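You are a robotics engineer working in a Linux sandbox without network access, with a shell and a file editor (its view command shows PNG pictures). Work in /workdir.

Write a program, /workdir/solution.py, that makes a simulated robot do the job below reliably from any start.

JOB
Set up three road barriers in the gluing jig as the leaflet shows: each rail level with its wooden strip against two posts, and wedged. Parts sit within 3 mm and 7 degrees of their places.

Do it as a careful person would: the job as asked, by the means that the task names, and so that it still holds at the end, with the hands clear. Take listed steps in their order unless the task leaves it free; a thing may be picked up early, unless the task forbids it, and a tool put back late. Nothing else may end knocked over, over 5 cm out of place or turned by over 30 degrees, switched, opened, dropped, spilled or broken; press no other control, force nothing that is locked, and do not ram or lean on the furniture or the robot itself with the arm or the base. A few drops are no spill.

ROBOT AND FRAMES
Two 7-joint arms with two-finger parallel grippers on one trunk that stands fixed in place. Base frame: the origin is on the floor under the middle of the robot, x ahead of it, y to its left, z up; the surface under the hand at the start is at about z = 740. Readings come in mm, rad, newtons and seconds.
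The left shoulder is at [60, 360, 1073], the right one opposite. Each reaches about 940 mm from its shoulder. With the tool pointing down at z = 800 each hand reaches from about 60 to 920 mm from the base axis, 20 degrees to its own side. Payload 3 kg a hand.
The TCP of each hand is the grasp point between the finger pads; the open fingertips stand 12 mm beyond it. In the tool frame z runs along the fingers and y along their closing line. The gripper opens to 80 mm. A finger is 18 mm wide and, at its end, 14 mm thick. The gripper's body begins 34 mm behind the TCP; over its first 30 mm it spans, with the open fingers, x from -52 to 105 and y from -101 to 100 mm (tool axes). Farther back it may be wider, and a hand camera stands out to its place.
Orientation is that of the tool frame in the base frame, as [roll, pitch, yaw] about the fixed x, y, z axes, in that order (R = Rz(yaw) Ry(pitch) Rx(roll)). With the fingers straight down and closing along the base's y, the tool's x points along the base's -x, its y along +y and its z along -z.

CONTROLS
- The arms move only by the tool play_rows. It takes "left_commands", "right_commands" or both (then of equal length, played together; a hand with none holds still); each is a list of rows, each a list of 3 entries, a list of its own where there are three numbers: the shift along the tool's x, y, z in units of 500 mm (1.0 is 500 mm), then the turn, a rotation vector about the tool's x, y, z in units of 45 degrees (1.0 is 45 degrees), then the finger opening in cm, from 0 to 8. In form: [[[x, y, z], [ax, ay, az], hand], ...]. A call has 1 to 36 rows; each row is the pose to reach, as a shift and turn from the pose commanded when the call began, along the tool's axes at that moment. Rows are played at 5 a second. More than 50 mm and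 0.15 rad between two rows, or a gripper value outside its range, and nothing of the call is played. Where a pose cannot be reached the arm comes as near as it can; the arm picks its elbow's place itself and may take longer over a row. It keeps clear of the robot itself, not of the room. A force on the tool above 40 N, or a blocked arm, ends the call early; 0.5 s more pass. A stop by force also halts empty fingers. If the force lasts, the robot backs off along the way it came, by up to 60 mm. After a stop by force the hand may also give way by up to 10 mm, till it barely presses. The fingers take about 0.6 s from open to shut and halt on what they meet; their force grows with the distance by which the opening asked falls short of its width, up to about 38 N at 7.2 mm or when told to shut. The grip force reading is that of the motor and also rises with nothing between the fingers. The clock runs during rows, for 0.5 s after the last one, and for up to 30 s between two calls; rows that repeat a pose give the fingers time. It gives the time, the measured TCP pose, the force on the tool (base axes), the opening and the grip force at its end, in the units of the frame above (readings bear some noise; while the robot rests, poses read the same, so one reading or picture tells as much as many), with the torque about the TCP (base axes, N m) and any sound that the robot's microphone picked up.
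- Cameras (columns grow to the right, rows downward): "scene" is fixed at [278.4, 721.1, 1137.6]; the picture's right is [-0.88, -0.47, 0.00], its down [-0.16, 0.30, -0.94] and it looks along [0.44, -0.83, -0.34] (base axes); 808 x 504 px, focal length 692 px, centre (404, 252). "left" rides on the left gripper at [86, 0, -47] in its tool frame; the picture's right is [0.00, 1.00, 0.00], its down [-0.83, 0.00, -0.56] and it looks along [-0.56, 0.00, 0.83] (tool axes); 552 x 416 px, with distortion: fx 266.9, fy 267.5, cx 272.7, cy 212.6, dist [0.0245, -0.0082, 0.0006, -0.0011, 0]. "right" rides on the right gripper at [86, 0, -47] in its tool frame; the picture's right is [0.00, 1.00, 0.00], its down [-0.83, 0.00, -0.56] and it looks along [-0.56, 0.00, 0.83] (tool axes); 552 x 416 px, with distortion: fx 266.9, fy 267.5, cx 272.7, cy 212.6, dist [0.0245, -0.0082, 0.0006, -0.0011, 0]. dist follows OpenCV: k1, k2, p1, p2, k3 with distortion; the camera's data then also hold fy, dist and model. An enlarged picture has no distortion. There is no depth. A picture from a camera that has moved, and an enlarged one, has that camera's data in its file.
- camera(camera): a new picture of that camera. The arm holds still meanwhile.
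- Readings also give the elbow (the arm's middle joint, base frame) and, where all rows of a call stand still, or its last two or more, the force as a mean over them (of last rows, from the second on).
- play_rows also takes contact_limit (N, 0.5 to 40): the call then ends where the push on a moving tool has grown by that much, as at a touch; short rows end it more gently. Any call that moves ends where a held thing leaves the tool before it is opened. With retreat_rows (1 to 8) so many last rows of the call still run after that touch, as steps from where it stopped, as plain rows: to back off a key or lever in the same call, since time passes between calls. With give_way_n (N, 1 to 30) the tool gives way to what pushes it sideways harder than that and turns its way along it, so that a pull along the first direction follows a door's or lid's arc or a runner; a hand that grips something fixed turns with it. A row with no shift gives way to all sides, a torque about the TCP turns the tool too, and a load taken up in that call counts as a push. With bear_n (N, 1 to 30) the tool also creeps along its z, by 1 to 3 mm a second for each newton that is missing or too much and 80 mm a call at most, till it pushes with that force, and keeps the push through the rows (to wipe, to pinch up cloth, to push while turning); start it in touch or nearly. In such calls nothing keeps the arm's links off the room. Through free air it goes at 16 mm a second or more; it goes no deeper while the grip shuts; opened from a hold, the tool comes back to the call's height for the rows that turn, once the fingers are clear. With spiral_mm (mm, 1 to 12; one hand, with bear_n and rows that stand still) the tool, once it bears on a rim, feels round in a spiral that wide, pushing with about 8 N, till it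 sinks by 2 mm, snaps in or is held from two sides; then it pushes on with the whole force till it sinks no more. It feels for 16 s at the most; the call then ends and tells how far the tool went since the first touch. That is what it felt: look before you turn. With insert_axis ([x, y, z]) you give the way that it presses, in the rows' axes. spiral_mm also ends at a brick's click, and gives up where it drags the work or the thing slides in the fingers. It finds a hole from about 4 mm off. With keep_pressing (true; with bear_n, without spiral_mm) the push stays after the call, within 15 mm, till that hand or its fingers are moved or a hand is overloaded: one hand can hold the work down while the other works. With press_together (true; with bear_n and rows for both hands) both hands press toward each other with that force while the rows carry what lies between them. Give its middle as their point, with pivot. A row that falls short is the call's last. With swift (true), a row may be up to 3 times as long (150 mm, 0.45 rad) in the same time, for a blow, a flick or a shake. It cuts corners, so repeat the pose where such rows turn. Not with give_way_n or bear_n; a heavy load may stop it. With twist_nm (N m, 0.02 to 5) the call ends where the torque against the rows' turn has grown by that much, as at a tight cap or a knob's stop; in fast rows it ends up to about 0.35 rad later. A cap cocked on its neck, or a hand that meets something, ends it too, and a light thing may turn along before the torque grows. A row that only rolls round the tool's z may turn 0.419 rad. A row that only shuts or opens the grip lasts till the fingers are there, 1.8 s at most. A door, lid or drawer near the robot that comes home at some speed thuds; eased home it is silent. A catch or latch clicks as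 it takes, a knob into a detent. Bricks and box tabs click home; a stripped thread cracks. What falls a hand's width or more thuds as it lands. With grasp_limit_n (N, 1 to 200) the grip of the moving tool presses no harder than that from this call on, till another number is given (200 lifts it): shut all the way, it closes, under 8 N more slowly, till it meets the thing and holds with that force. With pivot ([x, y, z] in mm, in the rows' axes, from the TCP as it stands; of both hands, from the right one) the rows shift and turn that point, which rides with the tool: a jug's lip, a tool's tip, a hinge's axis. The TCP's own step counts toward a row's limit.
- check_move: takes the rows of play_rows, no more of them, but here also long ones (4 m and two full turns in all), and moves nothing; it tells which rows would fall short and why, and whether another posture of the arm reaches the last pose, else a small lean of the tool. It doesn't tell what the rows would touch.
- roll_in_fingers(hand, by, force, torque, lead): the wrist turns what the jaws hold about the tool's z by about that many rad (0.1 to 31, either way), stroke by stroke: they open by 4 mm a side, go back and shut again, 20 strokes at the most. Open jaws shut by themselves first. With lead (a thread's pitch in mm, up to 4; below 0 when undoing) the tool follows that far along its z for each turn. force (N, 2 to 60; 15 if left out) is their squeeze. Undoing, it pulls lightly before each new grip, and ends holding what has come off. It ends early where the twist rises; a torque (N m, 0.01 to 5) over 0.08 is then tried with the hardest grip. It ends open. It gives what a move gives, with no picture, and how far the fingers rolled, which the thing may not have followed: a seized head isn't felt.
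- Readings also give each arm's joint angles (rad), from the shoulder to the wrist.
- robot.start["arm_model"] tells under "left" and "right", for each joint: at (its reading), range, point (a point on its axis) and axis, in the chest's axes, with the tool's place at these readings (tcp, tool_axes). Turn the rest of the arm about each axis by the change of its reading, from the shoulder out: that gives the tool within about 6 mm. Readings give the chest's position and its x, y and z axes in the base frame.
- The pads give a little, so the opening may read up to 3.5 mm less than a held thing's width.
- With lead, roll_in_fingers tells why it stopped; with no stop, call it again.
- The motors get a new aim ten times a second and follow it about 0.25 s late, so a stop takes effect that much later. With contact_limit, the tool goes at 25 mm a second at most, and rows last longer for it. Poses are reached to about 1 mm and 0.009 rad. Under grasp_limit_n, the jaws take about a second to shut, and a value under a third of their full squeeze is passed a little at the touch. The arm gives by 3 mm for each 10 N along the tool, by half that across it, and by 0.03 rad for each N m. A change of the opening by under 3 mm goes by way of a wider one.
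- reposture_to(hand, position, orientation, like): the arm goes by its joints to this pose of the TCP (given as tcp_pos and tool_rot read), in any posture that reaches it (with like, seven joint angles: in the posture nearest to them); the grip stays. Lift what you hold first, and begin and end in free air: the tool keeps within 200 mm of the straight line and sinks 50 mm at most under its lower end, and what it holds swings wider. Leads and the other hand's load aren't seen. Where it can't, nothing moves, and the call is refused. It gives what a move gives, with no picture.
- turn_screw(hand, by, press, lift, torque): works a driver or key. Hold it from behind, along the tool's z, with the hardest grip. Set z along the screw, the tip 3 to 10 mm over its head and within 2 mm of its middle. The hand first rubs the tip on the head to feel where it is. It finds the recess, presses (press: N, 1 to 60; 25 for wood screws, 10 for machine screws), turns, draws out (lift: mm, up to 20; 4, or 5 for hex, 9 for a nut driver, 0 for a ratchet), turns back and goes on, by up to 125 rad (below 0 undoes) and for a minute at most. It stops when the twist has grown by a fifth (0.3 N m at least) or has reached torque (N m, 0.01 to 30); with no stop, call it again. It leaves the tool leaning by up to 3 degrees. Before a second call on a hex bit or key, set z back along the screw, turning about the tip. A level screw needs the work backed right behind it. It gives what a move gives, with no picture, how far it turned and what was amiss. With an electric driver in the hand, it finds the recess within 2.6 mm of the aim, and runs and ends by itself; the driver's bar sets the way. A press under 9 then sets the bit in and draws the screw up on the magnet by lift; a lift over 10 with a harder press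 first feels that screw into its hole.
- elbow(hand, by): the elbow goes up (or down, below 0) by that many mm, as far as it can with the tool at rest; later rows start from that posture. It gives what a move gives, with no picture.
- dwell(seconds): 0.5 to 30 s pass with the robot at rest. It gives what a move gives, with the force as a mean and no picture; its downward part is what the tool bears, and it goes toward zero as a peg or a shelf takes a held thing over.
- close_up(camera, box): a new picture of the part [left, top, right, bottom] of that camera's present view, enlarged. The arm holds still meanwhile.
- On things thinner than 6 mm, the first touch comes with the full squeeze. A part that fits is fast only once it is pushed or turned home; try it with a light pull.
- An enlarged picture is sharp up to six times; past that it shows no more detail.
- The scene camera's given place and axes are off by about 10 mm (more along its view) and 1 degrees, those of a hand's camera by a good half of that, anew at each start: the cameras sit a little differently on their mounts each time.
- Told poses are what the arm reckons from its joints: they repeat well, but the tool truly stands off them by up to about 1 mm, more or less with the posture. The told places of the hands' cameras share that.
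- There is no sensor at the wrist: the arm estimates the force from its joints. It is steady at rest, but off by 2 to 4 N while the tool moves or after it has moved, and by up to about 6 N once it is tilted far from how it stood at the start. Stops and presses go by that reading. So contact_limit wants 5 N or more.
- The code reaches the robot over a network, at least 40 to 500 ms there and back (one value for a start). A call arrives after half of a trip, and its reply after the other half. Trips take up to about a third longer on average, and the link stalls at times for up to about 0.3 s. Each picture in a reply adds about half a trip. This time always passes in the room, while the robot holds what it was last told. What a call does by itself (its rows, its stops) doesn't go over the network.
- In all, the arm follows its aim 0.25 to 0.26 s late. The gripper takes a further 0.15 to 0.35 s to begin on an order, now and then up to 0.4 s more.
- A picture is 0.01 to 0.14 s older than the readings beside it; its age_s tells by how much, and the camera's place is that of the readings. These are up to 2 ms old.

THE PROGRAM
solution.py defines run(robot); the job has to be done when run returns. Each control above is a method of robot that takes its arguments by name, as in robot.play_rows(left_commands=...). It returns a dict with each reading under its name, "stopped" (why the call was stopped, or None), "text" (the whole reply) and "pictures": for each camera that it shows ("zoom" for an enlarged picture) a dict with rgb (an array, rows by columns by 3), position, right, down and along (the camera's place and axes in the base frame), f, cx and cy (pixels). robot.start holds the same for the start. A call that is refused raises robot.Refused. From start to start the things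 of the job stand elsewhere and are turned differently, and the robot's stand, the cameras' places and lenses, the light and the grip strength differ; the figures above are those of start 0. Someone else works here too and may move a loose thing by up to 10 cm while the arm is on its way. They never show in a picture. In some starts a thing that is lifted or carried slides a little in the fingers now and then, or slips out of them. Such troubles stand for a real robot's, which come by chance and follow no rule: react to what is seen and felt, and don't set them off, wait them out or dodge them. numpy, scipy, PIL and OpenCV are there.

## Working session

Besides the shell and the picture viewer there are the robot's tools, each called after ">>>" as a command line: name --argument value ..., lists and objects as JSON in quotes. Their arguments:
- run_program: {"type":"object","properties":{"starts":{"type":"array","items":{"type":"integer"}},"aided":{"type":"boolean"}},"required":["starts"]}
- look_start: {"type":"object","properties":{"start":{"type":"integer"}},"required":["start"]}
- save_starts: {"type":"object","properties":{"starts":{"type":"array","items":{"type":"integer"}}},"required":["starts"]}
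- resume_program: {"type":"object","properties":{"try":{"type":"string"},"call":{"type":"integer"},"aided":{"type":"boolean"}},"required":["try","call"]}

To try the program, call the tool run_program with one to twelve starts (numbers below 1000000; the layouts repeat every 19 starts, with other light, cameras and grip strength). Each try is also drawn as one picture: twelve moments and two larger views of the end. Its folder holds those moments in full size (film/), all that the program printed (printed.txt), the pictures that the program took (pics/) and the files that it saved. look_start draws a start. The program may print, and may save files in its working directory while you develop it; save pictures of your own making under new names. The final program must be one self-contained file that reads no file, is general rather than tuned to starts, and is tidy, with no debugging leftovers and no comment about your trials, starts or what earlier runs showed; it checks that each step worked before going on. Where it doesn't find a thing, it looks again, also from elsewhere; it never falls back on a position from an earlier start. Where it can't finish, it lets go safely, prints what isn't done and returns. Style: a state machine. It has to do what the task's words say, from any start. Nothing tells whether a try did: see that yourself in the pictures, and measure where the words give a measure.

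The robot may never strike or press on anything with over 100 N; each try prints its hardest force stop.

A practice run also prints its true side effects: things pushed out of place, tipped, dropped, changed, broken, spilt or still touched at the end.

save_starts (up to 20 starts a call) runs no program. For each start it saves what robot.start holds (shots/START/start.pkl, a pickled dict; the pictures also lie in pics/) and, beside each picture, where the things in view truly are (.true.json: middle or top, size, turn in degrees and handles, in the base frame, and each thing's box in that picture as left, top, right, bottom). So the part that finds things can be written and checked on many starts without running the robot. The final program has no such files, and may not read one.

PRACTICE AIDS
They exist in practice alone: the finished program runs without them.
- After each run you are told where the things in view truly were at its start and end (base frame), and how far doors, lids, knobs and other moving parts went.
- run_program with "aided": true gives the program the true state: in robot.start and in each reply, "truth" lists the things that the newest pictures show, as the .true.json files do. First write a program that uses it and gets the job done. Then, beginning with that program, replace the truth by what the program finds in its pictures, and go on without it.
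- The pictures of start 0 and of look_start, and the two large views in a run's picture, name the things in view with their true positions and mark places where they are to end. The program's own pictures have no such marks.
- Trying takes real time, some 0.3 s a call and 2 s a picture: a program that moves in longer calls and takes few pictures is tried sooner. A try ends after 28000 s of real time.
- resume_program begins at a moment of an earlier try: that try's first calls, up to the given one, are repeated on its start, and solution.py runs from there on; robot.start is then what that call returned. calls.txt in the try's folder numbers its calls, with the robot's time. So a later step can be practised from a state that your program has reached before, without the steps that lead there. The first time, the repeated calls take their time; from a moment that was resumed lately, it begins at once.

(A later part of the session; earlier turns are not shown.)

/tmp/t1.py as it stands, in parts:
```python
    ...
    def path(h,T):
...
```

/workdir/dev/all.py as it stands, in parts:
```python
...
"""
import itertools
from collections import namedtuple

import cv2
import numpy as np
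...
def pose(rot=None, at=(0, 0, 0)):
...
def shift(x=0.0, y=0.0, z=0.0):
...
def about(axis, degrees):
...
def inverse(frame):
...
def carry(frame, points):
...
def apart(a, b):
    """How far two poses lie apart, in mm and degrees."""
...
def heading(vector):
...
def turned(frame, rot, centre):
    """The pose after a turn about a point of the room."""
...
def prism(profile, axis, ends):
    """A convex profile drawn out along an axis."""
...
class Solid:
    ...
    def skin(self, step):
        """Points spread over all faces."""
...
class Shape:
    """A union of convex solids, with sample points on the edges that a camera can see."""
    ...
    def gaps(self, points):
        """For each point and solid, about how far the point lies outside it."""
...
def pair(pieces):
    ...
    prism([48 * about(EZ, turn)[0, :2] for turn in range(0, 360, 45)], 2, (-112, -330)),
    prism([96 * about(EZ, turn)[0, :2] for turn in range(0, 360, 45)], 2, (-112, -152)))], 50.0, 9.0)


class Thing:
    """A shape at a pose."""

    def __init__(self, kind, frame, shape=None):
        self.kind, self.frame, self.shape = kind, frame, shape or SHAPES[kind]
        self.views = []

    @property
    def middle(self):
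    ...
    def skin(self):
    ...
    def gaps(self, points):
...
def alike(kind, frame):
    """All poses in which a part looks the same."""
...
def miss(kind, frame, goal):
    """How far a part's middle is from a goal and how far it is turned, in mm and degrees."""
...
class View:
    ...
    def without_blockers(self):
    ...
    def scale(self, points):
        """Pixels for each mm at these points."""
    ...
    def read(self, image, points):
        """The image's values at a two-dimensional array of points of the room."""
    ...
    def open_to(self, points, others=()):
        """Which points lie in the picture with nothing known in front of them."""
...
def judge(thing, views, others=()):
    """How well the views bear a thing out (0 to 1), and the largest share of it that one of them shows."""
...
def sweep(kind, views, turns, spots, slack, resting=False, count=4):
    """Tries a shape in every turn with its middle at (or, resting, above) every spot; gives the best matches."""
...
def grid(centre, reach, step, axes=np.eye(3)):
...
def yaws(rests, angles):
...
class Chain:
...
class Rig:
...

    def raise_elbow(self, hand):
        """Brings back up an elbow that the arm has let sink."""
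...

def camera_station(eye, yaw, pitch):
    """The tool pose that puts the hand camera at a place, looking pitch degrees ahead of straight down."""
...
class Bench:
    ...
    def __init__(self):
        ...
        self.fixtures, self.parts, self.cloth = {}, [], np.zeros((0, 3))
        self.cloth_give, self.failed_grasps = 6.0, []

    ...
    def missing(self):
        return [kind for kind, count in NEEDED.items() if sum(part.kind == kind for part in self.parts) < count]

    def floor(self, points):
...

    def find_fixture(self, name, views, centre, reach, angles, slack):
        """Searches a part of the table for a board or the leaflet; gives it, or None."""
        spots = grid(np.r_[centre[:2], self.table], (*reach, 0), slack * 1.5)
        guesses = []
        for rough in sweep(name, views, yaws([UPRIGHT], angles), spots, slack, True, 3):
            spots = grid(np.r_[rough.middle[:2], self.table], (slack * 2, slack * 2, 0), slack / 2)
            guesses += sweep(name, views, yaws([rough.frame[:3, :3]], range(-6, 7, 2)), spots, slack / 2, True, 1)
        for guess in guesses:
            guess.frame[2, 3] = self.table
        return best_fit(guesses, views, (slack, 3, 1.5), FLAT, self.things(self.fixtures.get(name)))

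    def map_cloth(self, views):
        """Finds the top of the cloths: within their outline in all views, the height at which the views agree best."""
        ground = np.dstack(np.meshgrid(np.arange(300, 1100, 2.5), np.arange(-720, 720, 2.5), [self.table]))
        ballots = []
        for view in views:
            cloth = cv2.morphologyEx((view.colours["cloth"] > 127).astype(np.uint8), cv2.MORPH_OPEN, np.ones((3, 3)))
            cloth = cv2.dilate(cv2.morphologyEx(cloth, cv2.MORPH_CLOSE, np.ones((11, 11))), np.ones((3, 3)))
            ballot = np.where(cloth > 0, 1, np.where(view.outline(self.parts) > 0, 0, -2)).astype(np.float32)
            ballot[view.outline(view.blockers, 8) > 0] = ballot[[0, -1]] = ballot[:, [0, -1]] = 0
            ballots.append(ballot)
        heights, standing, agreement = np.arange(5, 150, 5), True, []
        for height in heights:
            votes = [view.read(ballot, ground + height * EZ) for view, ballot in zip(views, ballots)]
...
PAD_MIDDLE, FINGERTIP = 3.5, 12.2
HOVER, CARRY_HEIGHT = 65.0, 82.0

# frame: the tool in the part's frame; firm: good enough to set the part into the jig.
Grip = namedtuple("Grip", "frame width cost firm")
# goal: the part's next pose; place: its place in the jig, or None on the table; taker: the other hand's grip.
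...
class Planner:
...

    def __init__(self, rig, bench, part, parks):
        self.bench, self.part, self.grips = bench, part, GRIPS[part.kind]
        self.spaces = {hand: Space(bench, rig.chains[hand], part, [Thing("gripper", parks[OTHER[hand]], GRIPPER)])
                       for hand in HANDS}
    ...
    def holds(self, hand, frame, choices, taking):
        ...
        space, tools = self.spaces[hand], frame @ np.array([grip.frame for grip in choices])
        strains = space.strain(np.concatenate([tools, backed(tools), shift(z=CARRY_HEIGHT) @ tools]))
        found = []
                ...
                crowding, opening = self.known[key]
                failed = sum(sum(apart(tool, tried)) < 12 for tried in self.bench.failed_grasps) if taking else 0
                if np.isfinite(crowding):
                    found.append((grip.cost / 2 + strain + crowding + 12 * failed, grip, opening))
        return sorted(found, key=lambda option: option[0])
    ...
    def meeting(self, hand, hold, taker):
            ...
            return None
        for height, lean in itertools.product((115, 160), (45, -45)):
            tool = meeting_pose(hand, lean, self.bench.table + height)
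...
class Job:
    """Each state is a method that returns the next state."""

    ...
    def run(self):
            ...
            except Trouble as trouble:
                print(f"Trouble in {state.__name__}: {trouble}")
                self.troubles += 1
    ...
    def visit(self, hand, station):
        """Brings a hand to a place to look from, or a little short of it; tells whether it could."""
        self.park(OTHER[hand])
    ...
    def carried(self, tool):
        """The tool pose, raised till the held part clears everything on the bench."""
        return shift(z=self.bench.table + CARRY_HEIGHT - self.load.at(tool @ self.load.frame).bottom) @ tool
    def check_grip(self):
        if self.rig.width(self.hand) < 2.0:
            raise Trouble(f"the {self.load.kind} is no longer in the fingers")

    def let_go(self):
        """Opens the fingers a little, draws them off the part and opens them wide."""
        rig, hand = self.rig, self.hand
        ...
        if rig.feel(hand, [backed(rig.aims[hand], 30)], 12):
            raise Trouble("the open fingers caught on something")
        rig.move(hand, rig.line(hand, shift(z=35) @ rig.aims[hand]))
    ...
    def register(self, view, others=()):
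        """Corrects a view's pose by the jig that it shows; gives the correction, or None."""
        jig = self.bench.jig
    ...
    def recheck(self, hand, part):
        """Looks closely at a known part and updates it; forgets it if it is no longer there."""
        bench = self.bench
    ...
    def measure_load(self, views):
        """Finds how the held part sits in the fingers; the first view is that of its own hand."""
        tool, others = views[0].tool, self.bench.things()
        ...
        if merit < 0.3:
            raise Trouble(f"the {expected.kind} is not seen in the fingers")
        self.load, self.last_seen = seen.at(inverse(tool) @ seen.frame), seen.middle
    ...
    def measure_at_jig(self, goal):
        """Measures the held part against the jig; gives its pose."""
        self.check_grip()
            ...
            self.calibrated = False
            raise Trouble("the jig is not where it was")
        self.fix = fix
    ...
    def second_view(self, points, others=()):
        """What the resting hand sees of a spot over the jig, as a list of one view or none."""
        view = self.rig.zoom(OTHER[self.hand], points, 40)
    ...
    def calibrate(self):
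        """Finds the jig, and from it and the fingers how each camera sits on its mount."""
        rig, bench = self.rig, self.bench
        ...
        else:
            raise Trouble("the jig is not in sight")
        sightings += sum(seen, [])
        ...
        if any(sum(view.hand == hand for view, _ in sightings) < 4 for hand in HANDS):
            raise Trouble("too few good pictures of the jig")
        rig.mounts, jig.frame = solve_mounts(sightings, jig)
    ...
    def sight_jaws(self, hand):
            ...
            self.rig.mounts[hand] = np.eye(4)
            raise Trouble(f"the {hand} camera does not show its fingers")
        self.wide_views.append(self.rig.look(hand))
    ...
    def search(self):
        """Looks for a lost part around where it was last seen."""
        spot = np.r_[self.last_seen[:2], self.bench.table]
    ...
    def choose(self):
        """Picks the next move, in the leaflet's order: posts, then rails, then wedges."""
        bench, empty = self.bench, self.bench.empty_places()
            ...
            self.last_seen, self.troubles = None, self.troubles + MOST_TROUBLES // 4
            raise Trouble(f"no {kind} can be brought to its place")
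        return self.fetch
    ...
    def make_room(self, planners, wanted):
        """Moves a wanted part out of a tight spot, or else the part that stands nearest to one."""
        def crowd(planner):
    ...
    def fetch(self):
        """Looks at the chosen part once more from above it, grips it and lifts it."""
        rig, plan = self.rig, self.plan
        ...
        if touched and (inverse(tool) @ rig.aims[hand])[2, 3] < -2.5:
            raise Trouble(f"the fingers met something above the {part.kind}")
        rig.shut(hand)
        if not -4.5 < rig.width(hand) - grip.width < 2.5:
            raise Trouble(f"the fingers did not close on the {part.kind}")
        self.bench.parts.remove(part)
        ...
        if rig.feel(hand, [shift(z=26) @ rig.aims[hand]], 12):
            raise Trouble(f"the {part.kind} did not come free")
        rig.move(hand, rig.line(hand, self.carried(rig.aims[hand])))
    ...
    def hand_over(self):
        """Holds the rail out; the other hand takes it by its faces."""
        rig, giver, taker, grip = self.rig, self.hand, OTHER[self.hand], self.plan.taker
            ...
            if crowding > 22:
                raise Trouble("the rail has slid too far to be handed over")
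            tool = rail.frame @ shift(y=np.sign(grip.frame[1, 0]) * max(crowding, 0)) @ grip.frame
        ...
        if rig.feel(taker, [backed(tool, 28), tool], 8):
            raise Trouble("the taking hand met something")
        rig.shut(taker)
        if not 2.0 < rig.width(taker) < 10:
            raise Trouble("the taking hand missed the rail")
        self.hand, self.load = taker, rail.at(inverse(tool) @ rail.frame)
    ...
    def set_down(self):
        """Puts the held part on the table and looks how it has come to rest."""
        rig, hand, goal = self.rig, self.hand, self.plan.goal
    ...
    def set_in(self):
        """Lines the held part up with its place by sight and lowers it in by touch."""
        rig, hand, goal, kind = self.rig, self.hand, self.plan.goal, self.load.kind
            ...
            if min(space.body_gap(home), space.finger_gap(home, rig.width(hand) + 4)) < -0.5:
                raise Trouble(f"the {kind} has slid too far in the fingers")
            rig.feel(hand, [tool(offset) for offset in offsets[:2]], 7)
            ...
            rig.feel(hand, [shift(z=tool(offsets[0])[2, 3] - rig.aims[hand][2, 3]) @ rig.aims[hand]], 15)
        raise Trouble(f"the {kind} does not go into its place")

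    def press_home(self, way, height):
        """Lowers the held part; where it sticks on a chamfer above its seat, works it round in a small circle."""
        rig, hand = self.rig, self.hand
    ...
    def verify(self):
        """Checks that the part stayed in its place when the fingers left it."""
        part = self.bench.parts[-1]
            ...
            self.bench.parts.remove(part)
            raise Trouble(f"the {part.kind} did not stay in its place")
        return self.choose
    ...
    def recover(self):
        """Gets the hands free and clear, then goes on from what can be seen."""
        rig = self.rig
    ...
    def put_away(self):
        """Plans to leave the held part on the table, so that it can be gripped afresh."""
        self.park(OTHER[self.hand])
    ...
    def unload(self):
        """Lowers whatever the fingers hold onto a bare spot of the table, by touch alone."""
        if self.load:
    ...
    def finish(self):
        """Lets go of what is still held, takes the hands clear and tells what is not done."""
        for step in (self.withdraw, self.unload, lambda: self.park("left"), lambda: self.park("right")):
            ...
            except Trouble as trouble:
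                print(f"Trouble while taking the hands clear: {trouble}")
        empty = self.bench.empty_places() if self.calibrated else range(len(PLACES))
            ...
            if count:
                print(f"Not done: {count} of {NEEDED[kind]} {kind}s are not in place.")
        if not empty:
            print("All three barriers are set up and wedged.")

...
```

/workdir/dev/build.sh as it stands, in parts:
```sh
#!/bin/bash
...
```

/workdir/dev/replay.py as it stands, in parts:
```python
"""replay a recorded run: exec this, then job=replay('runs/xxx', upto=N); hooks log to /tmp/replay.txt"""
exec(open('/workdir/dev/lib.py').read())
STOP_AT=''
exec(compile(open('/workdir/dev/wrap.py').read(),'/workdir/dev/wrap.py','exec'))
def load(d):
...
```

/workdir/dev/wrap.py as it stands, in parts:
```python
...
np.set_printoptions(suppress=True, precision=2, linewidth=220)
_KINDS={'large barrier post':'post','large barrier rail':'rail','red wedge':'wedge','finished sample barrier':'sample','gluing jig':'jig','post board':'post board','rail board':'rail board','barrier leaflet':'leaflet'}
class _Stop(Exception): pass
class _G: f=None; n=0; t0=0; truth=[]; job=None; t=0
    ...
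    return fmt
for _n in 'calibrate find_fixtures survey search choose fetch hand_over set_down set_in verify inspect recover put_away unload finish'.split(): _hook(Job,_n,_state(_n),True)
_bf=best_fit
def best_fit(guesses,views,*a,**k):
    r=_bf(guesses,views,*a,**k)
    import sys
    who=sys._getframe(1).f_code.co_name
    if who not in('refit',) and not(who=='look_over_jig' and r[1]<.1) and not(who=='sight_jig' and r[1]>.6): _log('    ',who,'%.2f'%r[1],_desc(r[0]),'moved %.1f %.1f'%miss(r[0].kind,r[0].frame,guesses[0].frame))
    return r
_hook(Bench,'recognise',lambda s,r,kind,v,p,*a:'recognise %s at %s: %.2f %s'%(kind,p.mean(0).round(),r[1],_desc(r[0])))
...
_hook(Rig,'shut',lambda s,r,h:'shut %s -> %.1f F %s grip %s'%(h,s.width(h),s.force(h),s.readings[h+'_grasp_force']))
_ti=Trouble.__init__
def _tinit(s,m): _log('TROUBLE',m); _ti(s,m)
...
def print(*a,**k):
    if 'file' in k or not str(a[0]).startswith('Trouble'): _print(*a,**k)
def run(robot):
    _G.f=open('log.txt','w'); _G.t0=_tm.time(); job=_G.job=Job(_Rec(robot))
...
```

```bash
cd /workdir; cp -r src /workdir/dev/src_v1; python3 - <<'E'
import sys; sys.path.insert(0,'dev')
from ed import *
sub('a',"import itertools\nfrom collections import namedtuple\n","import itertools\nfrom collections import namedtuple\nfrom contextlib import suppress\n")
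sub('b','''(-112, -152)))], 50.0, 9.0)
''','''(-112, -152)))], 50.0, 9.0)
# The room that is left around a resting hand.
BERTH = Shape([(prism([140 * about(EZ, turn)[0, :2] for turn in range(0, 360, 30)], 2, (30, -380)), "grey")],
              50.0, 14.0)
''',"        self.views = []\n","        self.views, self.doubtful = [], False\n")
between('e',"    def raise_elbow","def camera_station",'''    def twisted(self, hand):
        """Whether the arm has wandered from the posture with its elbow straight up."""
        return abs(self.readings[hand + "_joint angles"][2]) > 0.6

    def untwist(self, hand):
        """Brings the arm back to that posture; the hand has to be in free air."""
        tool = self.aims[hand]
        joints, reached = self.chains[hand].solve(tool)
        if reached[0]:
            with suppress(self.robot.Refused):
                self.readings.update(self.robot.reposture_to(
                    hand=hand, position=tool[:3, 3].tolist(), like=joints[0].tolist(),
                    orientation=Rotation.from_matrix(tool[:3, :3]).as_euler("xyz").tolist()))
                self.aims[hand], self.sureness[hand] = self.reading(hand), 1


''')
sub('g',"HOVER, CARRY_HEIGHT = 65.0, 82.0\n",'''HOVER = 65.0
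# High enough to clear the bench even when the part has sagged in the fingers.
CARRY_HEIGHTS = {"post": 92.0, "rail": 150.0, "wedge": 98.0}
''',"shift(z=CARRY_HEIGHT) @ tools]))","lifted]))",
"        strains = space.strain(np.c","        lifted = shift(z=CARRY_HEIGHTS[self.part.kind]) @ tools\n        strains = space.strain(np.c",
'[Thing("gripper", parks[OTHER[hand]], GRIPPER)]','[Thing("berth", PARKS[OTHER[hand]], BERTH)]',
"def __init__(self, rig, bench, part, parks):","def __init__(self, rig, bench, part):",
"failed = sum(sum(apart(tool, tried)) < 12 for tried in self.bench.failed_grasps) if taking else 0",
"failed = sum(max(1 - sum(apart(tool, tried)) / 40, 0) for tried in self.bench.failures)",
"12 * failed","25 * failed","(115, 160), (45, -45)","(160, 115), (45, -45)",
"\n# frame: the tool in",'''# Out of the other hand's way, with the camera toward the jig.
PARKS = {"left": camera_station((310, 590, 1090), -55, 44), "right": camera_station((350, -480, 1070), 50, 44)}

# frame: the tool in''')
sub('f',"self.cloth_give, self.failed_grasps = 6.0, []","self.cloth_give, self.failures = 6.0, []",
'''        return [kind for kind, count in NEEDED.items() if sum(part.kind == kind for part in self.parts) < count]
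''','''        known = [part.kind for part in self.parts if not part.doubtful]
        return [kind for kind, count in NEEDED.items() if known.count(kind) < count]

    def covering(self, place):
        """The parts in the jig that have to come out before a place can be filled, the topmost last."""
        kind, frame = PLACES[place]
        seated = {self.place_of(part): part for part in self.parts}
        return [seated[later] for later in range(place, len(PLACES))
                if later in seated and PLACES[later][0] != kind and abs(PLACES[later][1][0, 3] - frame[0, 3]) < 55]

    def slide(self, fixture, frame):
        """Notes that a fixture has moved over the table, with the parts that it bears."""
        frame = pose(about(EZ, heading(frame[:, 0])), (*frame[:2, 3], fixture.frame[2, 3]))
        for part in self.parts:
            if (np.abs(carry(inverse(fixture.frame), part.middle)) < fixture.shape.high)[:2].all():
                part.frame, part.views = frame @ inverse(fixture.frame) @ part.frame, []
        fixture.frame = frame
''')
between('f',"    def find_fixture","    def map_cloth",'''    def find_fixture(self, name, views, centre, reach, angles, slack):
        """Searches the level of a point, around it, for a fixture; gives the best match and its merit."""
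        guesses = []
        for rough in sweep(name, views, yaws([UPRIGHT], angles), grid(centre, (*reach, 0), slack * 1.5), slack, True, 3):
            spots = grid(np.r_[rough.middle[:2], centre[2]], (slack * 2, slack * 2, 0), slack / 2)
            guesses += sweep(name, views, yaws([rough.frame[:3, :3]], range(-6, 7, 2)), spots, slack / 2, True, 1)
        for guess in guesses:
            guess.frame[2, 3] = centre[2]
        return best_fit(guesses, views, (slack, 3, 1.5), FLAT, self.things(self.fixtures.get(name)))

    def track(self, view):
        """Finds anew each fixture that a view should show and does not."""
        for name, thing in self.fixtures.items():
            if view.open_to(thing.skin[::40]).mean() > 0.75 and view.scale(thing.middle) > 0.55:
                merit = best_fit([thing], [view], (2, 1.5), FLAT, self.things(thing))[1]
                if merit < 0.45:
                    angles = heading(thing.frame[:, 0]) + np.arange(-36, 37, 6)
                    found, better = self.find_fixture(name, [view], np.r_[thing.middle[:2], thing.frame[2, 3]],
                                                      (130, 130), angles, 5)
                    if better > max(0.45, merit + 0.15):
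                        self.slide(thing, found.frame)

''')
E
cat > src/h_job.py <<'E'
# ---------------------------------------------------------------- the state machine

STEADY = np.diag([0.4, 0.4, 0.4, 3e4, 3e4, 3e4])
SLIDING = np.diag([0.4, 0.4, 400, 3e7, 3e7, 3e4])
# The way into each place as (x, z) offsets in the jig's frame: two stops to look, then the last stretch.
WAYS_IN = {"post": [(0, 36), (0, 10), (0, -1.5)],
           "rail": [(-1.2, 40), (-1.2, 20), (-1.0, 12), (0, 6), (0, -1.5)],
           "wedge": [(-1.8, 44), (-1.2, 26), (-1.0, 14), (-0.4, -2.5)]}
MOST_TROUBLES, MOST_MOVES = 30, 70


class Job:
    """Each state is a method that returns the next state."""

    def __init__(self, robot):
        self.rig, self.bench = Rig(robot), Bench()
        self.wide_views, self.calibrated = [], False
        self.plan = self.hand = self.load = self.last_seen = self.attempt = None
        self.fix, self.troubles, self.moves = np.eye(4), 0, 0

    def run(self):
        state = self.calibrate
        while state != self.finish:
            try:
                state = state()
            except Exception as trouble:
                print(f"Trouble in {state.__name__}: {trouble}")
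                self.troubles += 1
                state = self.recover if self.troubles < MOST_TROUBLES else self.finish
        self.finish()

    # ------------------------------------------------------------ moving

    def parked(self, hand):
        return max(apart(self.rig.aims[hand], PARKS[hand])) < 5

    def space(self, hand):
        other = OTHER[hand]
        extra = [Thing("berth", PARKS[other], BERTH)] if self.parked(other) else self.rig.gripper(other)
        return Space(self.bench, self.rig.chains[hand], None, extra)

    def go(self, hand, goal):
        if max(apart(self.rig.aims[hand], goal)) > 1.5:
            load = self.load if hand == self.hand else None
            opening = max(self.rig.width(hand), self.rig.openings[hand])
            self.rig.move(hand, self.space(hand).route(self.rig.aims[hand], goal, opening, load))

    def park(self, hand):
        if not self.parked(hand):
            self.go(hand, PARKS[hand])
        if self.rig.twisted(hand):
            self.rig.untwist(hand)

    def ready(self, hand):
        """Takes the other hand out of the way and puts this arm's joints in order."""
        self.park(OTHER[hand])
        if self.rig.twisted(hand):
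            self.park(hand)

    def visit(self, hand, station):
        """Brings a hand to a place to look from, or a little short of it; tells whether it could."""
        space = Space(self.bench, self.rig.chains[hand], None, [Thing("berth", PARKS[OTHER[hand]], BERTH)])
        for tool in (shift(x=-back) @ station for back in (0, 40, 80, 120)):
            if np.isfinite(space.strain(tool)[0]) and min(space.body_gap(tool), space.finger_gap(tool, OPEN)) > 15:
                self.ready(hand)
                self.go(hand, tool)
                return True
        return False

    def carried(self, tool):
        """The tool pose, raised till the held part clears everything on the bench."""
        bottom = self.load.at(tool @ self.load.frame).bottom
        return shift(z=self.bench.table + CARRY_HEIGHTS[self.load.kind] - bottom) @ tool

    def check_grip(self):
        if self.rig.width(self.hand) < 2.0:
            raise Trouble(f"the {self.load.kind} is no longer in the fingers")

    def let_go(self):
        """Opens the fingers a little, draws them off the part and opens them wide."""
        rig, hand = self.rig, self.hand
        width = rig.width(hand) + 1.5
        opening = self.space(hand).crowding(rig.aims[hand], width, (3.2, 1.8))[1]
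        self.load = None
        rig.grip(hand, max(opening, width + 2.5))
        if rig.feel(hand, [backed(rig.aims[hand], 30)], 12):
            raise Trouble("the open fingers caught on something")
        rig.move(hand, rig.line(hand, shift(z=35) @ rig.aims[hand]))
        rig.grip(hand, OPEN)

    # ------------------------------------------------------------ looking

    def register(self, view, others=()):
        """Corrects a view's pose by the jig that it shows; gives the correction, or None."""
        jig, others = self.bench.jig, self.bench.parts + list(others)
        seen, merit = best_fit([jig], [view], (3, 1.5, 0.8), STEADY, others)
        if merit < 0.5:
            nudged = [jig.at(shift(*spot) @ jig.frame) for spot in grid(np.zeros(3), (5, 5, 0), 5)]
            seen, merit = best_fit(nudged, [view], (3, 1.5, 0.8), STEADY, others)
        if merit < 0.35:
            return None
        fix = jig.frame @ inverse(seen.frame)
        view.frame, view.tool = fix @ view.frame, fix @ view.tool
        view.blockers = [thing.at(fix @ thing.frame) for thing in view.blockers[:2]] + view.blockers[2:]
        return fix

    def recheck(self, hand, part):
        """Looks closely at a known part and updates it; forgets it if it is no longer there."""
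        bench = self.bench
        view, others = self.rig.zoom(hand, part.box, 14), bench.things(part)
        if judge(part, [view], others)[1] < 0.3:
            return True
        seen, merit = bench.refit(part, [view], (3, 1.5, 0.8), others)
        if merit < SURE:
            seen, merit = max((seen, merit), bench.recognise(part.kind, [view], part.skin, part), key=lambda p: p[1])
        if merit < LIKELY - 0.1:
            bench.parts.remove(part)
            return False
        views = [view]
        if part.views and miss(part.kind, seen.frame, part.frame)[0] < 15:
            more = part.views[-2:] + views
            both = bench.either_way(max((bench.refit(guess, more, (3, 1.5, 0.8), others) for guess in (part, seen)),
                                        key=lambda pair: pair[1]), more, others)[0]
            placed, placed_merit = best_fit([both], views, (1.5, 0.8), SLIDING, others)
            if placed_merit > merit - 0.15:
                seen, views = placed, more
        part.doubtful = merit < SURE and (part.doubtful or max(miss(part.kind, seen.frame, part.frame)) > 6)
        part.frame, part.views = seen.frame, views
        return True

    def scan(self, hand, thorough=False):
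        """Checks the known things under a hand's camera and makes out new parts."""
        bench, view = self.bench, self.rig.look(hand)
        bench.track(view)
        for part in bench.loose():
            if view.scale(part.middle) > 0.6 and view.open_to(part.skin[::20]).mean() > 0.8:
                self.recheck(hand, part)
        for colour in ("blue", "red", "dark"):
            tried = []
            while len(tried) < 14:
                patch = next((points for points in bench.blobs(view, colour)
                              if all(np.linalg.norm(points.mean(0) - old) > 8 for old in tried)), None)
                if patch is None:
                    break
                tried.append(patch.mean(0))
                length = np.linalg.norm(np.ptp(patch, axis=0))
                kinds = {"blue": ["rail"] * (length > 62).item(), "red": ["wedge"],
                         "dark": ["rail"] * (length > 90).item() + ["post"] * (length < 190).item()}[colour]
                self.make_out(hand, patch, [kind for kind in kinds if kind in bench.missing()], thorough)
        return view

    def make_out(self, hand, patch, kinds, thorough):
        if kinds:
            view = self.rig.zoom(hand, patch, 32)
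            part, merit = max((self.bench.recognise(kind, [view], patch, None, thorough) for kind in kinds),
                              key=lambda pair: pair[1])
            if merit > LIKELY - 0.1 * thorough and judge(part, [view], self.bench.things())[1] > 0.5:
                part.views, part.doubtful = [view], merit < SURE
                self.bench.parts.append(part)

    def views_around(self, spot, distance, directions):
        """Brings a camera to look at a spot from one direction after another; yields its hand each time."""
        for yaw, pitch in directions:
            for hand in sorted(HANDS, key=lambda hand: -SIDE[hand] * spot[1]):
                if self.visit(hand, camera_aimed(spot, distance, yaw * SIDE[hand], pitch)):
                    yield hand
                    break

    def settle_doubts(self):
        """Looks from two more sides at each doubtful part that is still wanted; keeps those that are borne out."""
        bench = self.bench
        for part in [part for part in bench.parts if part.doubtful]:
            views = []
            if part.kind in bench.missing():
                hands = self.views_around(part.middle, 260, ((-50, 35), (20, 35), (-20, 15), (0, 45)))
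                views = [self.rig.zoom(hand, part.box, 25) for hand in itertools.islice(hands, 2)]
            bench.parts.remove(part)
            if views:
                seen, merit = bench.refit(part, views, (6, 3, 1.5, 0.8), bench.things())
                if merit < SURE:
                    seen, merit = max((seen, merit), bench.recognise(part.kind, views, part.skin, None, True),
                                      key=lambda pair: pair[1])
                if merit > LIKELY and bench.has_room_for(seen):
                    seen.views = views
                    bench.parts.append(seen)

    def measure_load(self, views):
        """Finds how the held part sits in the fingers; the first view is that of its own hand."""
        tool, others = views[0].tool, self.bench.things()
        expected = self.load.at(tool @ self.load.frame)
        axes = np.kron(np.eye(2), tool[:3, :3])
        pinched = axes @ np.diag([0.2, 1.0, 0.2, 6000, 2000, 6000]) @ axes.T
        seen, merit = best_fit([expected], views, (2.5, 1.2, 0.6), pinched, others)
        if merit < SURE:
            step, guesses = 1.5 if expected.kind == "rail" else 4, []
            for angles in np.arange(-17, 18).reshape(5, 7) * step:
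                slid = expected.at(turned(expected.frame, about(tool[:3, 1], angles[3]), tool[:3, 3]))
                turns = [about(tool[:3, 1], angle) @ expected.frame[:3, :3] for angle in angles]
                guesses += sweep(slid.kind, views, turns, grid(slid.middle, (18, 0, 18), 1.5, tool[:3, :3].T), 1.0,
                                 False, 1)
            seen, merit = best_fit([seen] + guesses, views, (2, 1, 0.6), pinched, others)
        if merit < 0.3:
            raise Trouble(f"the {expected.kind} is not seen in the fingers")
        self.load, self.last_seen = seen.at(inverse(tool) @ seen.frame), seen.middle
        return seen

    def measure_at_jig(self, goal):
        """Measures the held part against the jig; gives its pose."""
        self.check_grip()
        rig, hand = self.rig, self.hand
        held = self.load.at(self.fix @ rig.aims[hand] @ self.load.frame)
        both = np.vstack([held.box, held.at(goal).box])
        views = [rig.zoom(hand, both, 25)]
        fix = self.register(views[0], [held])
        if fix is None:
            raise Trouble("the jig is not where it was")
        self.fix = fix
        return self.measure_load(views + self.second_view(both, [held]))

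    def second_view(self, points, others=()):
        """What the resting hand sees of a spot over the jig, as a list of one view or none."""
        view = self.rig.zoom(OTHER[self.hand], points, 40)
        return [] if self.register(view, others) is None else [view]

    def sight_jaws(self, hand):
        view = self.rig.look(hand)
        jaws = Thing("jaws", view.tool)
        spots = grid(jaws.middle, (16, 16, 28), 2.0, view.frame[:3, :3].T)
        seen = fit(sweep("jaws", [view.without_blockers()], [view.tool[:3, :3]], spots, 1.5)[0], [view],
                   (2.5, 1.5, 1), UNTURNED)
        self.rig.mounts[hand] = inverse(view.told) @ jaws.frame @ inverse(seen.frame) @ view.frame
        views = [self.rig.zoom(hand, carry(jaws.frame, solid.corners), 7).without_blockers()
                 for solid in jaws.shape.solids[::2]]
        seen, merit = best_fit([jaws], views, (1.5, 1, 0.5))
        if merit < 0.3:
            self.rig.mounts[hand] = np.eye(4)
            raise Trouble(f"the {hand} camera does not show its fingers")
        self.wide_views.append(self.rig.look(hand))
        return [(view, seen) for view in views]

    def sight_jig(self, hand, jig):
        view = self.rig.zoom(hand, jig.box, 15)
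        turns = yaws([jig.frame[:3, :3]], (-3, -1.5, 0, 1.5, 3))
        guesses = sweep("jig", [view], turns, grid(jig.middle, (24, 24, 6), 3.0), 2.5, False, 2)
        seen, merit = best_fit(guesses, [view], (4, 2.5, 1.5, 0.8), FREE, self.bench.parts)
        return [(view, seen)] if merit > 0.45 else []

    def look_over_jig(self):
        """Finds anew, from two sides, where the jig stands and which of its places are filled."""
        bench, views = self.bench, []
        for hand in HANDS:
            if self.visit(hand, camera_aimed(bench.jig.middle, 300, -35 * SIDE[hand], 30)):
                views.append(self.rig.zoom(hand, bench.jig.box))
                if best_fit([bench.jig], views[-1:], (3, 1.5, 0.8), STEADY, bench.parts)[1] < 0.45:
                    bench.track(self.rig.look(hand))
                    views[-1] = self.rig.zoom(hand, bench.jig.box)
        bench.slide(bench.jig, fit(bench.jig, views, (4, 2, 1), FLAT, bench.parts).frame)
        views = [view for view in views if self.register(view) is not None]
        if not views:
            self.calibrated = False
            raise Trouble("the jig is not where it was")
        before, bench.parts = bench.things(), bench.loose()
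        for place, (kind, _) in enumerate(PLACES):
            others = [thing for thing in before if bench.place_of(thing) != place]
            part, merit = best_fit([Thing(kind, bench.goal(place))], views, (2, 1, 0.6), STEADY / 10, others)
            if merit > 0.4 and bench.has_room_for(part):
                part.views = views
                bench.parts.append(part)

    # ------------------------------------------------------------ states

    def calibrate(self):
        """Finds the jig, and from it and the fingers how each camera sits on its mount."""
        rig, bench = self.rig, self.bench
        sightings, self.wide_views = [], []
        for hand in HANDS:
            rig.openings[hand] = OPEN
            self.park(hand)
            sightings += self.sight_jaws(hand)
        for ahead in (520, 420, 620):
            for hand in HANDS:
                self.go(hand, camera_station((ahead, 190 * SIDE[hand], bench.table + 350), 0, 26))
                self.wide_views.append(rig.look(hand))
            jig = max((bench.find_fixture("jig", [view], (680, -40, bench.table), (200, 260), range(-24, 25, 8), 7)
                       for view in self.wide_views[-2:]), key=lambda pair: pair[1])[0]
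            seen = [self.sight_jig(hand, jig) for hand in HANDS]
            if any(seen):
                break
        else:
            raise Trouble("the jig is not in sight")
        sightings += sum(seen, [])
        jig = sightings[-1][1]
        bench.fixtures["jig"] = jig = jig.at(pose(about(EZ, heading(jig.frame[:, 0])),
                                                  (*jig.frame[:2, 3], bench.table)))
        for hand in HANDS:
            side = SIDE[hand]
            for yaw, pitch in ((-10, 42), (-45, 54), (-88, 36), (-60, 18)):
                if self.visit(hand, camera_aimed(jig.middle + (-40, 45 * side, 0), 300, yaw * side, pitch)):
                    sightings += self.sight_jig(hand, jig)
        if any(sum(view.hand == hand for view, _ in sightings) < 4 for hand in HANDS):
            raise Trouble("too few good pictures of the jig")
        rig.mounts, jig.frame = solve_mounts(sightings, jig)
        bench.table = jig.frame[2, 3]
        for view in self.wide_views:
            view.frame = view.told @ rig.mounts[view.hand]
        return self.find_fixtures

    def find_fixtures(self):
        """Finds the two boards, the leaflet and the sample, and sees what the jig holds."""
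        bench = self.bench
        for name, beside, offset, reach, slack in (
                ("post board", "jig", (0, 300, 0), (120, 120), 6), ("rail board", "jig", (0, -300, 0), (120, 120), 6),
                ("leaflet", "jig", (300, 0, 0), (130, 220), 6), ("sample", "rail board", (78, 0, BOARD_TOP), (20, 30), 3)):
            if name not in bench.fixtures:
                for wider in (1, 2.2):
                    thing, merit = bench.find_fixture(
                        name, self.wide_views[2:], carry(bench.fixtures[beside].frame, offset),
                        wider * np.array(reach), range(-30, 31, slack), slack)
                    if merit > 0.45:
                        break
                bench.fixtures[name] = thing
        bench.parts = []
        self.look_over_jig()
        self.calibrated = True
        return self.survey

    def survey(self):
        """Looks over the bench, from more and more places beside the jig, till every part is found."""
        bench = self.bench
        rounds = [((-70, 370), (-200, 200)), ((-20, 170), (-250, 420), (-260, 0)),
                  ((20, 300), (-110, 40), (-120, 520), (-330, 220))]
        for number, spots in enumerate(rounds):
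            for hand, (x, y) in itertools.product(HANDS[::-1], spots):
                eye = bench.jig.frame[:3, 3] + (x, y * SIDE[hand], 330)
                eye[1] = np.clip(eye[1], -520, 520)
                if (number == 0 or bench.missing()) and self.visit(hand, camera_station(eye, 0, 20)):
                    self.wide_views = self.wide_views[-15:] + [self.scan(hand, number == 2)]
            for name, thing in bench.fixtures.items():
                if name != "jig":
                    thing.frame = fit(thing, self.wide_views, (3, 1.5), FLAT, bench.things(thing)).frame
            bench.map_cloth(self.wide_views)
            self.settle_doubts()
            if not bench.missing():
                break
        return self.choose

    def search(self):
        """Looks for a lost part around where it was last seen."""
        spot = np.r_[self.last_seen[:2], self.bench.table]
        for number, hand in enumerate(self.views_around(spot, 310, ((0, 22), (-60, 30), (20, 35)))):
            self.scan(hand, number > 0)
            self.settle_doubts()
            if not self.bench.missing():
                return self.choose
        return self.survey

    def choose(self):
        """Picks the next move, in the leaflet's order: posts, then rails, then wedges."""
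        bench, empty = self.bench, self.bench.empty_places()
        self.moves, self.attempt = self.moves + 1, None
        if self.moves > MOST_MOVES:
            return self.finish
        if not empty:
            return self.inspect
        place, kind = empty[0], PLACES[empty[0]][0]
        planners = [Planner(self.rig, bench, part) for part in bench.loose()]
        fitting = [planner for planner in planners if planner.part.kind == kind]
        on_jig = [planner for planner in planners if bench.jig.gaps(planner.part.skin - 6 * EZ).min() < -2]
        self.plan = (cheapest(Planner(self.rig, bench, part).set_aside() for part in bench.covering(place)[-1:])
                     or self.best_plan([planner for planner in on_jig if planner in fitting], place)
                     or cheapest(planner.set_aside() for planner in on_jig)
                     or self.best_plan(fitting, place)
                     or self.make_room(planners, fitting))
        if self.plan is None:
            bench.parts = [part for part in bench.parts if bench.place_of(part) is not None]
            bench.cloth_give += 20
            self.last_seen, self.troubles = None, self.troubles + MOST_TROUBLES // 4
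            raise Trouble(f"no {kind} can be brought to its place")
        return self.fetch

    def best_plan(self, planners, place):
        plan = cheapest(planner.direct(place) for planner in planners)
        for way, worth in ((Planner.handed_over, 40), (Planner.relayed, 55 if PLACES[place][0] != "rail" else 150)):
            for planner in sorted(planners, key=lambda planner: tilt(planner.part.frame)):
                just_moved = self.plan and np.linalg.norm(planner.part.frame[:3, 3] - self.plan.goal[:3, 3]) < 10
                if plan is None or plan.cost > worth and not just_moved:
                    plan = cheapest([plan, way(planner, place)])
        return plan

    def make_room(self, planners, wanted):
        """Moves a wanted part out of a tight spot, or else the part that stands nearest to one."""
        def crowd(planner):
            return min((other.part.gaps(planner.part.skin).min() for other in wanted), default=np.inf)

        plans = (planner.set_aside() for planner in sorted(planners, key=crowd) if crowd(planner) < 90)
        return next(filter(None, plans), None)

    def fetch(self):
        """Looks at the chosen part once more from above it, grips it and lifts it."""
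        rig, plan = self.rig, self.plan
        hand, part, grip = plan.hand, plan.part, plan.grip
        self.hand, self.last_seen, self.fix, planned = hand, part.middle, np.eye(4), part.frame
        self.ready(hand)
        self.attempt = part.frame @ grip.frame
        self.go(hand, backed(self.attempt))
        if not self.recheck(hand, part) or part.doubtful:
            return self.search
        part.frame = min(alike(part.kind, part.frame), key=lambda twin: apart(twin, planned)[1])
        if max(miss(part.kind, part.frame, planned)) > 3.5:
            return self.choose
        tool = part.frame @ grip.frame
        rig.grip(hand, plan.opening)
        by_the_tips = part.kind == "rail" and not grip.firm
        touched = rig.feel(hand, [backed(tool, 40), backed(tool, -3.0 * by_the_tips)], 6.5)
        if touched and (inverse(tool) @ rig.aims[hand])[2, 3] < -2.5:
            raise Trouble(f"the fingers met something above the {part.kind}")
        rig.shut(hand)
        if not -4.5 < rig.width(hand) - grip.width < 2.5:
            raise Trouble(f"the fingers did not close on the {part.kind}")
        self.bench.parts.remove(part)
        self.load = part.at(inverse(rig.aims[hand]) @ part.frame)
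        self.load.frame[1, 3] = inverse(grip.frame)[1, 3]
        if rig.feel(hand, [shift(z=26) @ rig.aims[hand]], 12):
            raise Trouble(f"the {part.kind} did not come free")
        rig.move(hand, rig.line(hand, self.carried(rig.aims[hand])))
        self.check_grip()
        return self.hand_over if plan.taker else self.set_down if plan.place is None else self.set_in

    def hand_over(self):
        """Holds the rail out; the other hand takes it by its faces."""
        rig, giver, taker, grip = self.rig, self.hand, OTHER[self.hand], self.plan.taker
        self.go(giver, Planner(rig, self.bench, self.load).meeting(giver, self.plan.grip.frame, grip))
        for hands in ([giver], [giver, taker]):
            self.check_grip()
            box = carry(rig.aims[giver], self.load.box)
            rail = self.measure_load([rig.zoom(hand, box) for hand in hands])
            between = inverse(rig.aims[giver]) @ rail.frame @ grip.frame
            crowding = 5 - GRIPPER.gaps(carry(between, GRIPPER.skin)).min()
            if crowding > 22:
                raise Trouble("the rail has slid too far to be handed over")
            tool = rail.frame @ shift(y=np.sign(grip.frame[1, 0]) * max(crowding, 0)) @ grip.frame
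            if taker not in hands:
                self.go(taker, tool @ shift(60, 0, -45))
                rig.move(taker, rig.line(taker, tool @ shift(10, 0, -35)))
        rig.grip(taker, 24)
        if rig.feel(taker, [backed(tool, 28), tool], 8):
            raise Trouble("the taking hand met something")
        rig.shut(taker)
        if not 2.0 < rig.width(taker) < 10:
            raise Trouble("the taking hand missed the rail")
        self.hand, self.load = taker, rail.at(inverse(tool) @ rail.frame)
        rig.grip(giver, 40)
        rig.move(giver, rig.line(giver, rig.aims[giver] @ shift(5, 0, -25)))
        rig.openings[giver] = OPEN
        rig.move(giver, rig.line(giver, rig.aims[giver] @ shift(110, 0, -30)))
        self.park(giver)
        return self.set_in

    def set_down(self):
        """Puts the held part on the table and looks how it has come to rest."""
        rig, hand, goal = self.rig, self.hand, self.plan.goal
        self.attempt = goal @ inverse(self.load.frame)
        self.go(hand, self.carried(self.attempt))
        for height in (12, -5):
            self.check_grip()
            self.measure_load([rig.zoom(hand, carry(rig.aims[hand], self.load.box), 14)])
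            tool = goal @ inverse(self.load.frame)
            if rig.feel(hand, [shift(z=z) @ tool for z in (height + 15, height)], 5.5):
                break
        part = self.load.at(rig.aims[hand] @ self.load.frame)
        self.let_go()
        self.bench.parts.append(part)
        return self.choose if self.recheck(hand, part) and not part.doubtful else self.search

    def set_in(self):
        """Lines the held part up with its place by sight and lowers it in by touch."""
        rig, hand, goal, kind = self.rig, self.hand, self.plan.goal, self.load.kind
        offsets = [shift(*self.bench.jig.frame[:3, :3] @ (x, 0, z)) for x, z in WAYS_IN[kind]]

        def tool(offset):
            return inverse(self.fix) @ offset @ goal @ inverse(self.load.frame)

        self.attempt = tool(np.eye(4))
        self.go(hand, self.carried(tool(offsets[0])))
        for _ in range(4):
            self.measure_at_jig(goal)
            space, home = self.space(hand), goal @ inverse(self.load.frame)
            if min(space.body_gap(home), space.finger_gap(home, rig.width(hand) + 4)) < -0.5:
                raise Trouble(f"the {kind} has slid too far in the fingers")
            rig.feel(hand, [tool(offset) for offset in offsets[:2]], 7)
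            if max(miss(kind, self.measure_at_jig(goal).frame, offsets[1] @ goal)) < 2.5:
                self.press_home([tool(offset) for offset in offsets[1:]], tool(np.eye(4))[2, 3])
                part = self.measure_at_jig(goal)
                if self.bench.place_of(part) == self.plan.place:
                    self.let_go()
                    self.bench.parts.append(part)
                    return self.verify
            rig.feel(hand, [shift(z=tool(offsets[0])[2, 3] - rig.aims[hand][2, 3]) @ rig.aims[hand]], 15)
        raise Trouble(f"the {kind} does not go into its place")

    def press_home(self, way, height):
        """Lowers the held part; where it sticks on a chamfer above its seat, works it round in a small circle."""
        rig, hand = self.rig, self.hand
        rig.feel(hand, way, 10)
        for radius in (0.7, 1.3):
            if 1.3 < rig.reading(hand)[2, 3] - height < 14:
                pressed = shift(z=rig.reading(hand)[2, 3] - 2.0 - way[-1][2, 3]) @ way[-1]
                rig.play(hand, [shift(*radius * about(EZ, turn)[0]) @ pressed for turn in range(0, 450, 45)])
                rig.feel(hand, [pressed, way[-1]], 10)

    def verify(self):
        """Checks that the part stayed in its place when the fingers left it."""
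        bench, part = self.bench, self.bench.parts[-1]
        views = [self.rig.zoom(self.hand, part.box, 30)]
        self.register(views[0])
        views += self.second_view(part.box)
        seen, merit = best_fit([part.at(self.plan.goal)], views, (2, 1, 0.6), STEADY / 10, bench.things(part))
        part.frame, part.views = seen.frame, views
        if merit < 0.35:
            bench.parts.remove(part)
            raise Trouble(f"the {part.kind} did not stay in its place")
        same_step = any(PLACES[place][0] == part.kind for place in bench.empty_places())
        nudged = apart(self.fix @ bench.jig.frame, bench.jig.frame)[0] > 2.5
        return self.choose if same_step and part.kind != "rail" and not nudged else self.inspect

    def inspect(self):
        """Checks all that has been set into the jig so far."""
        self.look_over_jig()
        if not self.bench.empty_places():
            return self.finish
        return self.search if self.bench.missing() else self.choose

    def recover(self):
        """Gets the hands free and clear, then goes on from what can be seen."""
        rig = self.rig
        if self.load and rig.width(self.hand) < 2.0:
            self.load, self.last_seen = None, rig.aims[self.hand][:3, 3]
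        elif self.attempt is not None:
            self.bench.failures.append(self.attempt)
        self.attempt = None
        self.withdraw()
        if self.load:
            return self.unload if self.plan is None or self.plan.place is None else self.put_away
        return self.take_stock

    def take_stock(self):
        """After a trouble, looks at the jig and at the spot where it happened."""
        if not self.calibrated:
            return self.calibrate
        self.look_over_jig()
        return self.survey if self.last_seen is None else self.search

    def withdraw(self):
        rig = self.rig
        for hand in sorted(HANDS, key=lambda hand: hand == self.hand):
            empty = not (self.load and hand == self.hand)
            if empty and rig.openings[hand] == 0:
                rig.grip(hand, rig.width(hand) + 8)
            with suppress(Trouble):
                if empty and apart(*rig.aims.values())[0] < 150:
                    rig.feel(hand, [backed(rig.aims[hand], 30), rig.aims[hand] @ shift(110, 0, -50)], 15)
                elif empty and rig.aims[hand][2, 3] < self.bench.table + 80:
                    rig.feel(hand, [backed(rig.aims[hand], 30)], 15)
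            with suppress(Trouble):
                rise = self.bench.table + 160 - rig.aims[hand][2, 3]
                if rise > 3:
                    rig.feel(hand, [shift(z=rise) @ rig.aims[hand]], 15)
            if empty and rig.openings[hand] < OPEN:
                rig.grip(hand, OPEN)

    def put_away(self):
        """Plans to leave the held part on the table, so that it can be gripped afresh."""
        self.ready(self.hand)
        grip = Grip(inverse(self.load.frame), self.rig.width(self.hand), 0, False)
        planner = Planner(self.rig, self.bench, self.load)
        self.plan = planner.onto_table({self.hand: [(0, grip, 0)]}, planner.resting_turns())
        if self.plan is None:
            return self.unload
        self.set_down()
        return self.take_stock

    def unload(self):
        """Lowers whatever the fingers hold onto a bare spot of the table, by touch alone."""
        if self.load:
            self.ready(self.hand)
            self.last_seen = Planner(self.rig, self.bench, self.load).table_spots()[0]
            tool = tool_pose(self.last_seen + FINGERTIP * EZ, -45 * SIDE[self.hand])
            self.go(self.hand, shift(z=150) @ tool)
            self.rig.feel(self.hand, [tool], 6)
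            self.let_go()
        return self.take_stock

    def finish(self):
        """Lets go of what is still held, takes the hands clear and tells what is not done."""
        for step in (self.withdraw, self.unload, lambda: self.park("left"), lambda: self.park("right")):
            try:
                step()
            except Exception as trouble:
                print(f"Trouble while taking the hands clear: {trouble}")
        empty = self.bench.empty_places() if self.calibrated else range(len(PLACES))
        for kind in NEEDED:
            count = sum(PLACES[place][0] == kind for place in empty)
            if count:
                print(f"Not done: {count} of {NEEDED[kind]} {kind}s are not in place.")
        if not empty:
            print("All three barriers are set up and wedged.")


def run(robot):
    Job(robot).run()
E
python3 - <<'E'
import sys; sys.path.insert(0,'/workdir/dev')
from ed import *
sub('/workdir/dev/wrap.py',"class _Stop(Exception)","class _Stop(BaseException)","recover put_away","recover take_stock put_away",
"    if 'file' in k or not str(a[0]).startswith('Trouble'): _print(*a,**k)\n","""    import sys
    if 'file' in k or not str(a[0]).startswith('Trouble'): _print(*a,**k)
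    elif sys.exc_info()[0] is not Trouble: _log(_tb.format_exc()); _print('CRASH',_tb.format_exc()[-300:]); raise _Stop
""","_ti=Trouble.__init__","""_hook(Rig,'untwist',lambda s,r,h:'untwist %s q %s off %.1f %.1f'%(h,np.round(s.readings[h+'_joint angles'],1),*apart(s.aims[h],PARKS[h])))
_hook(Job,'settle_doubts',lambda s:'   doubts '+'; '.join(_desc(p) for p in s.bench.parts if p.doubtful),True)
_ti=Trouble.__init__""")
E
export OMP_NUM_THREADS=1; python3 - <<'E'
exec(open('/workdir/dev/replay.py').read())
start,calls=load('/workdir/runs/013_start1')
class R: pass
R.start=start
rig=Rig(R)
for h in HANDS:
    q,ok=rig.chains[h].solve(PARKS[h]); print(h,PARKS[h][:3,3],q,ok,rig.chains[h].high,rig.chains[h].low, rig.chains[h].forward(q)[2][0,3], carry(PARKS[h],GRIPPER.corners).min(0),carry(PARKS[h],GRIPPER.corners).max(0))
E
```

```text
left [ 363.07  514.21 1057.53] [[-0.55 -0.66  0.    2.73  0.2   1.07 -1.6 ]] [ True] [2.71 1.58 2.86 2.84 2.66 2.92 1.78] [-2.71 -1.58 -2.86  0.72 -2.66 -0.4  -3.35] [ -48.55  293.39 1373.69] [ 249.68  436.09 1087.19] [ 457.23  629.13 1390.88]
right [ 409.48 -409.12 1037.53] [[-0.2  -0.63  0.    2.78  0.19  0.92 -1.18]] [ True] [2.71 1.58 2.86 2.84 2.66 2.92 1.78] [-2.71 -1.58 -2.86  0.72 -2.66 -0.4  -3.35] [ -55.86 -336.66 1377.34] [ 297.85 -523.81 1067.19] [ 499.35 -328.85 1370.88]
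```

```bash
cd /workdir; dev/build.sh dev
```

```text
(no output)
```

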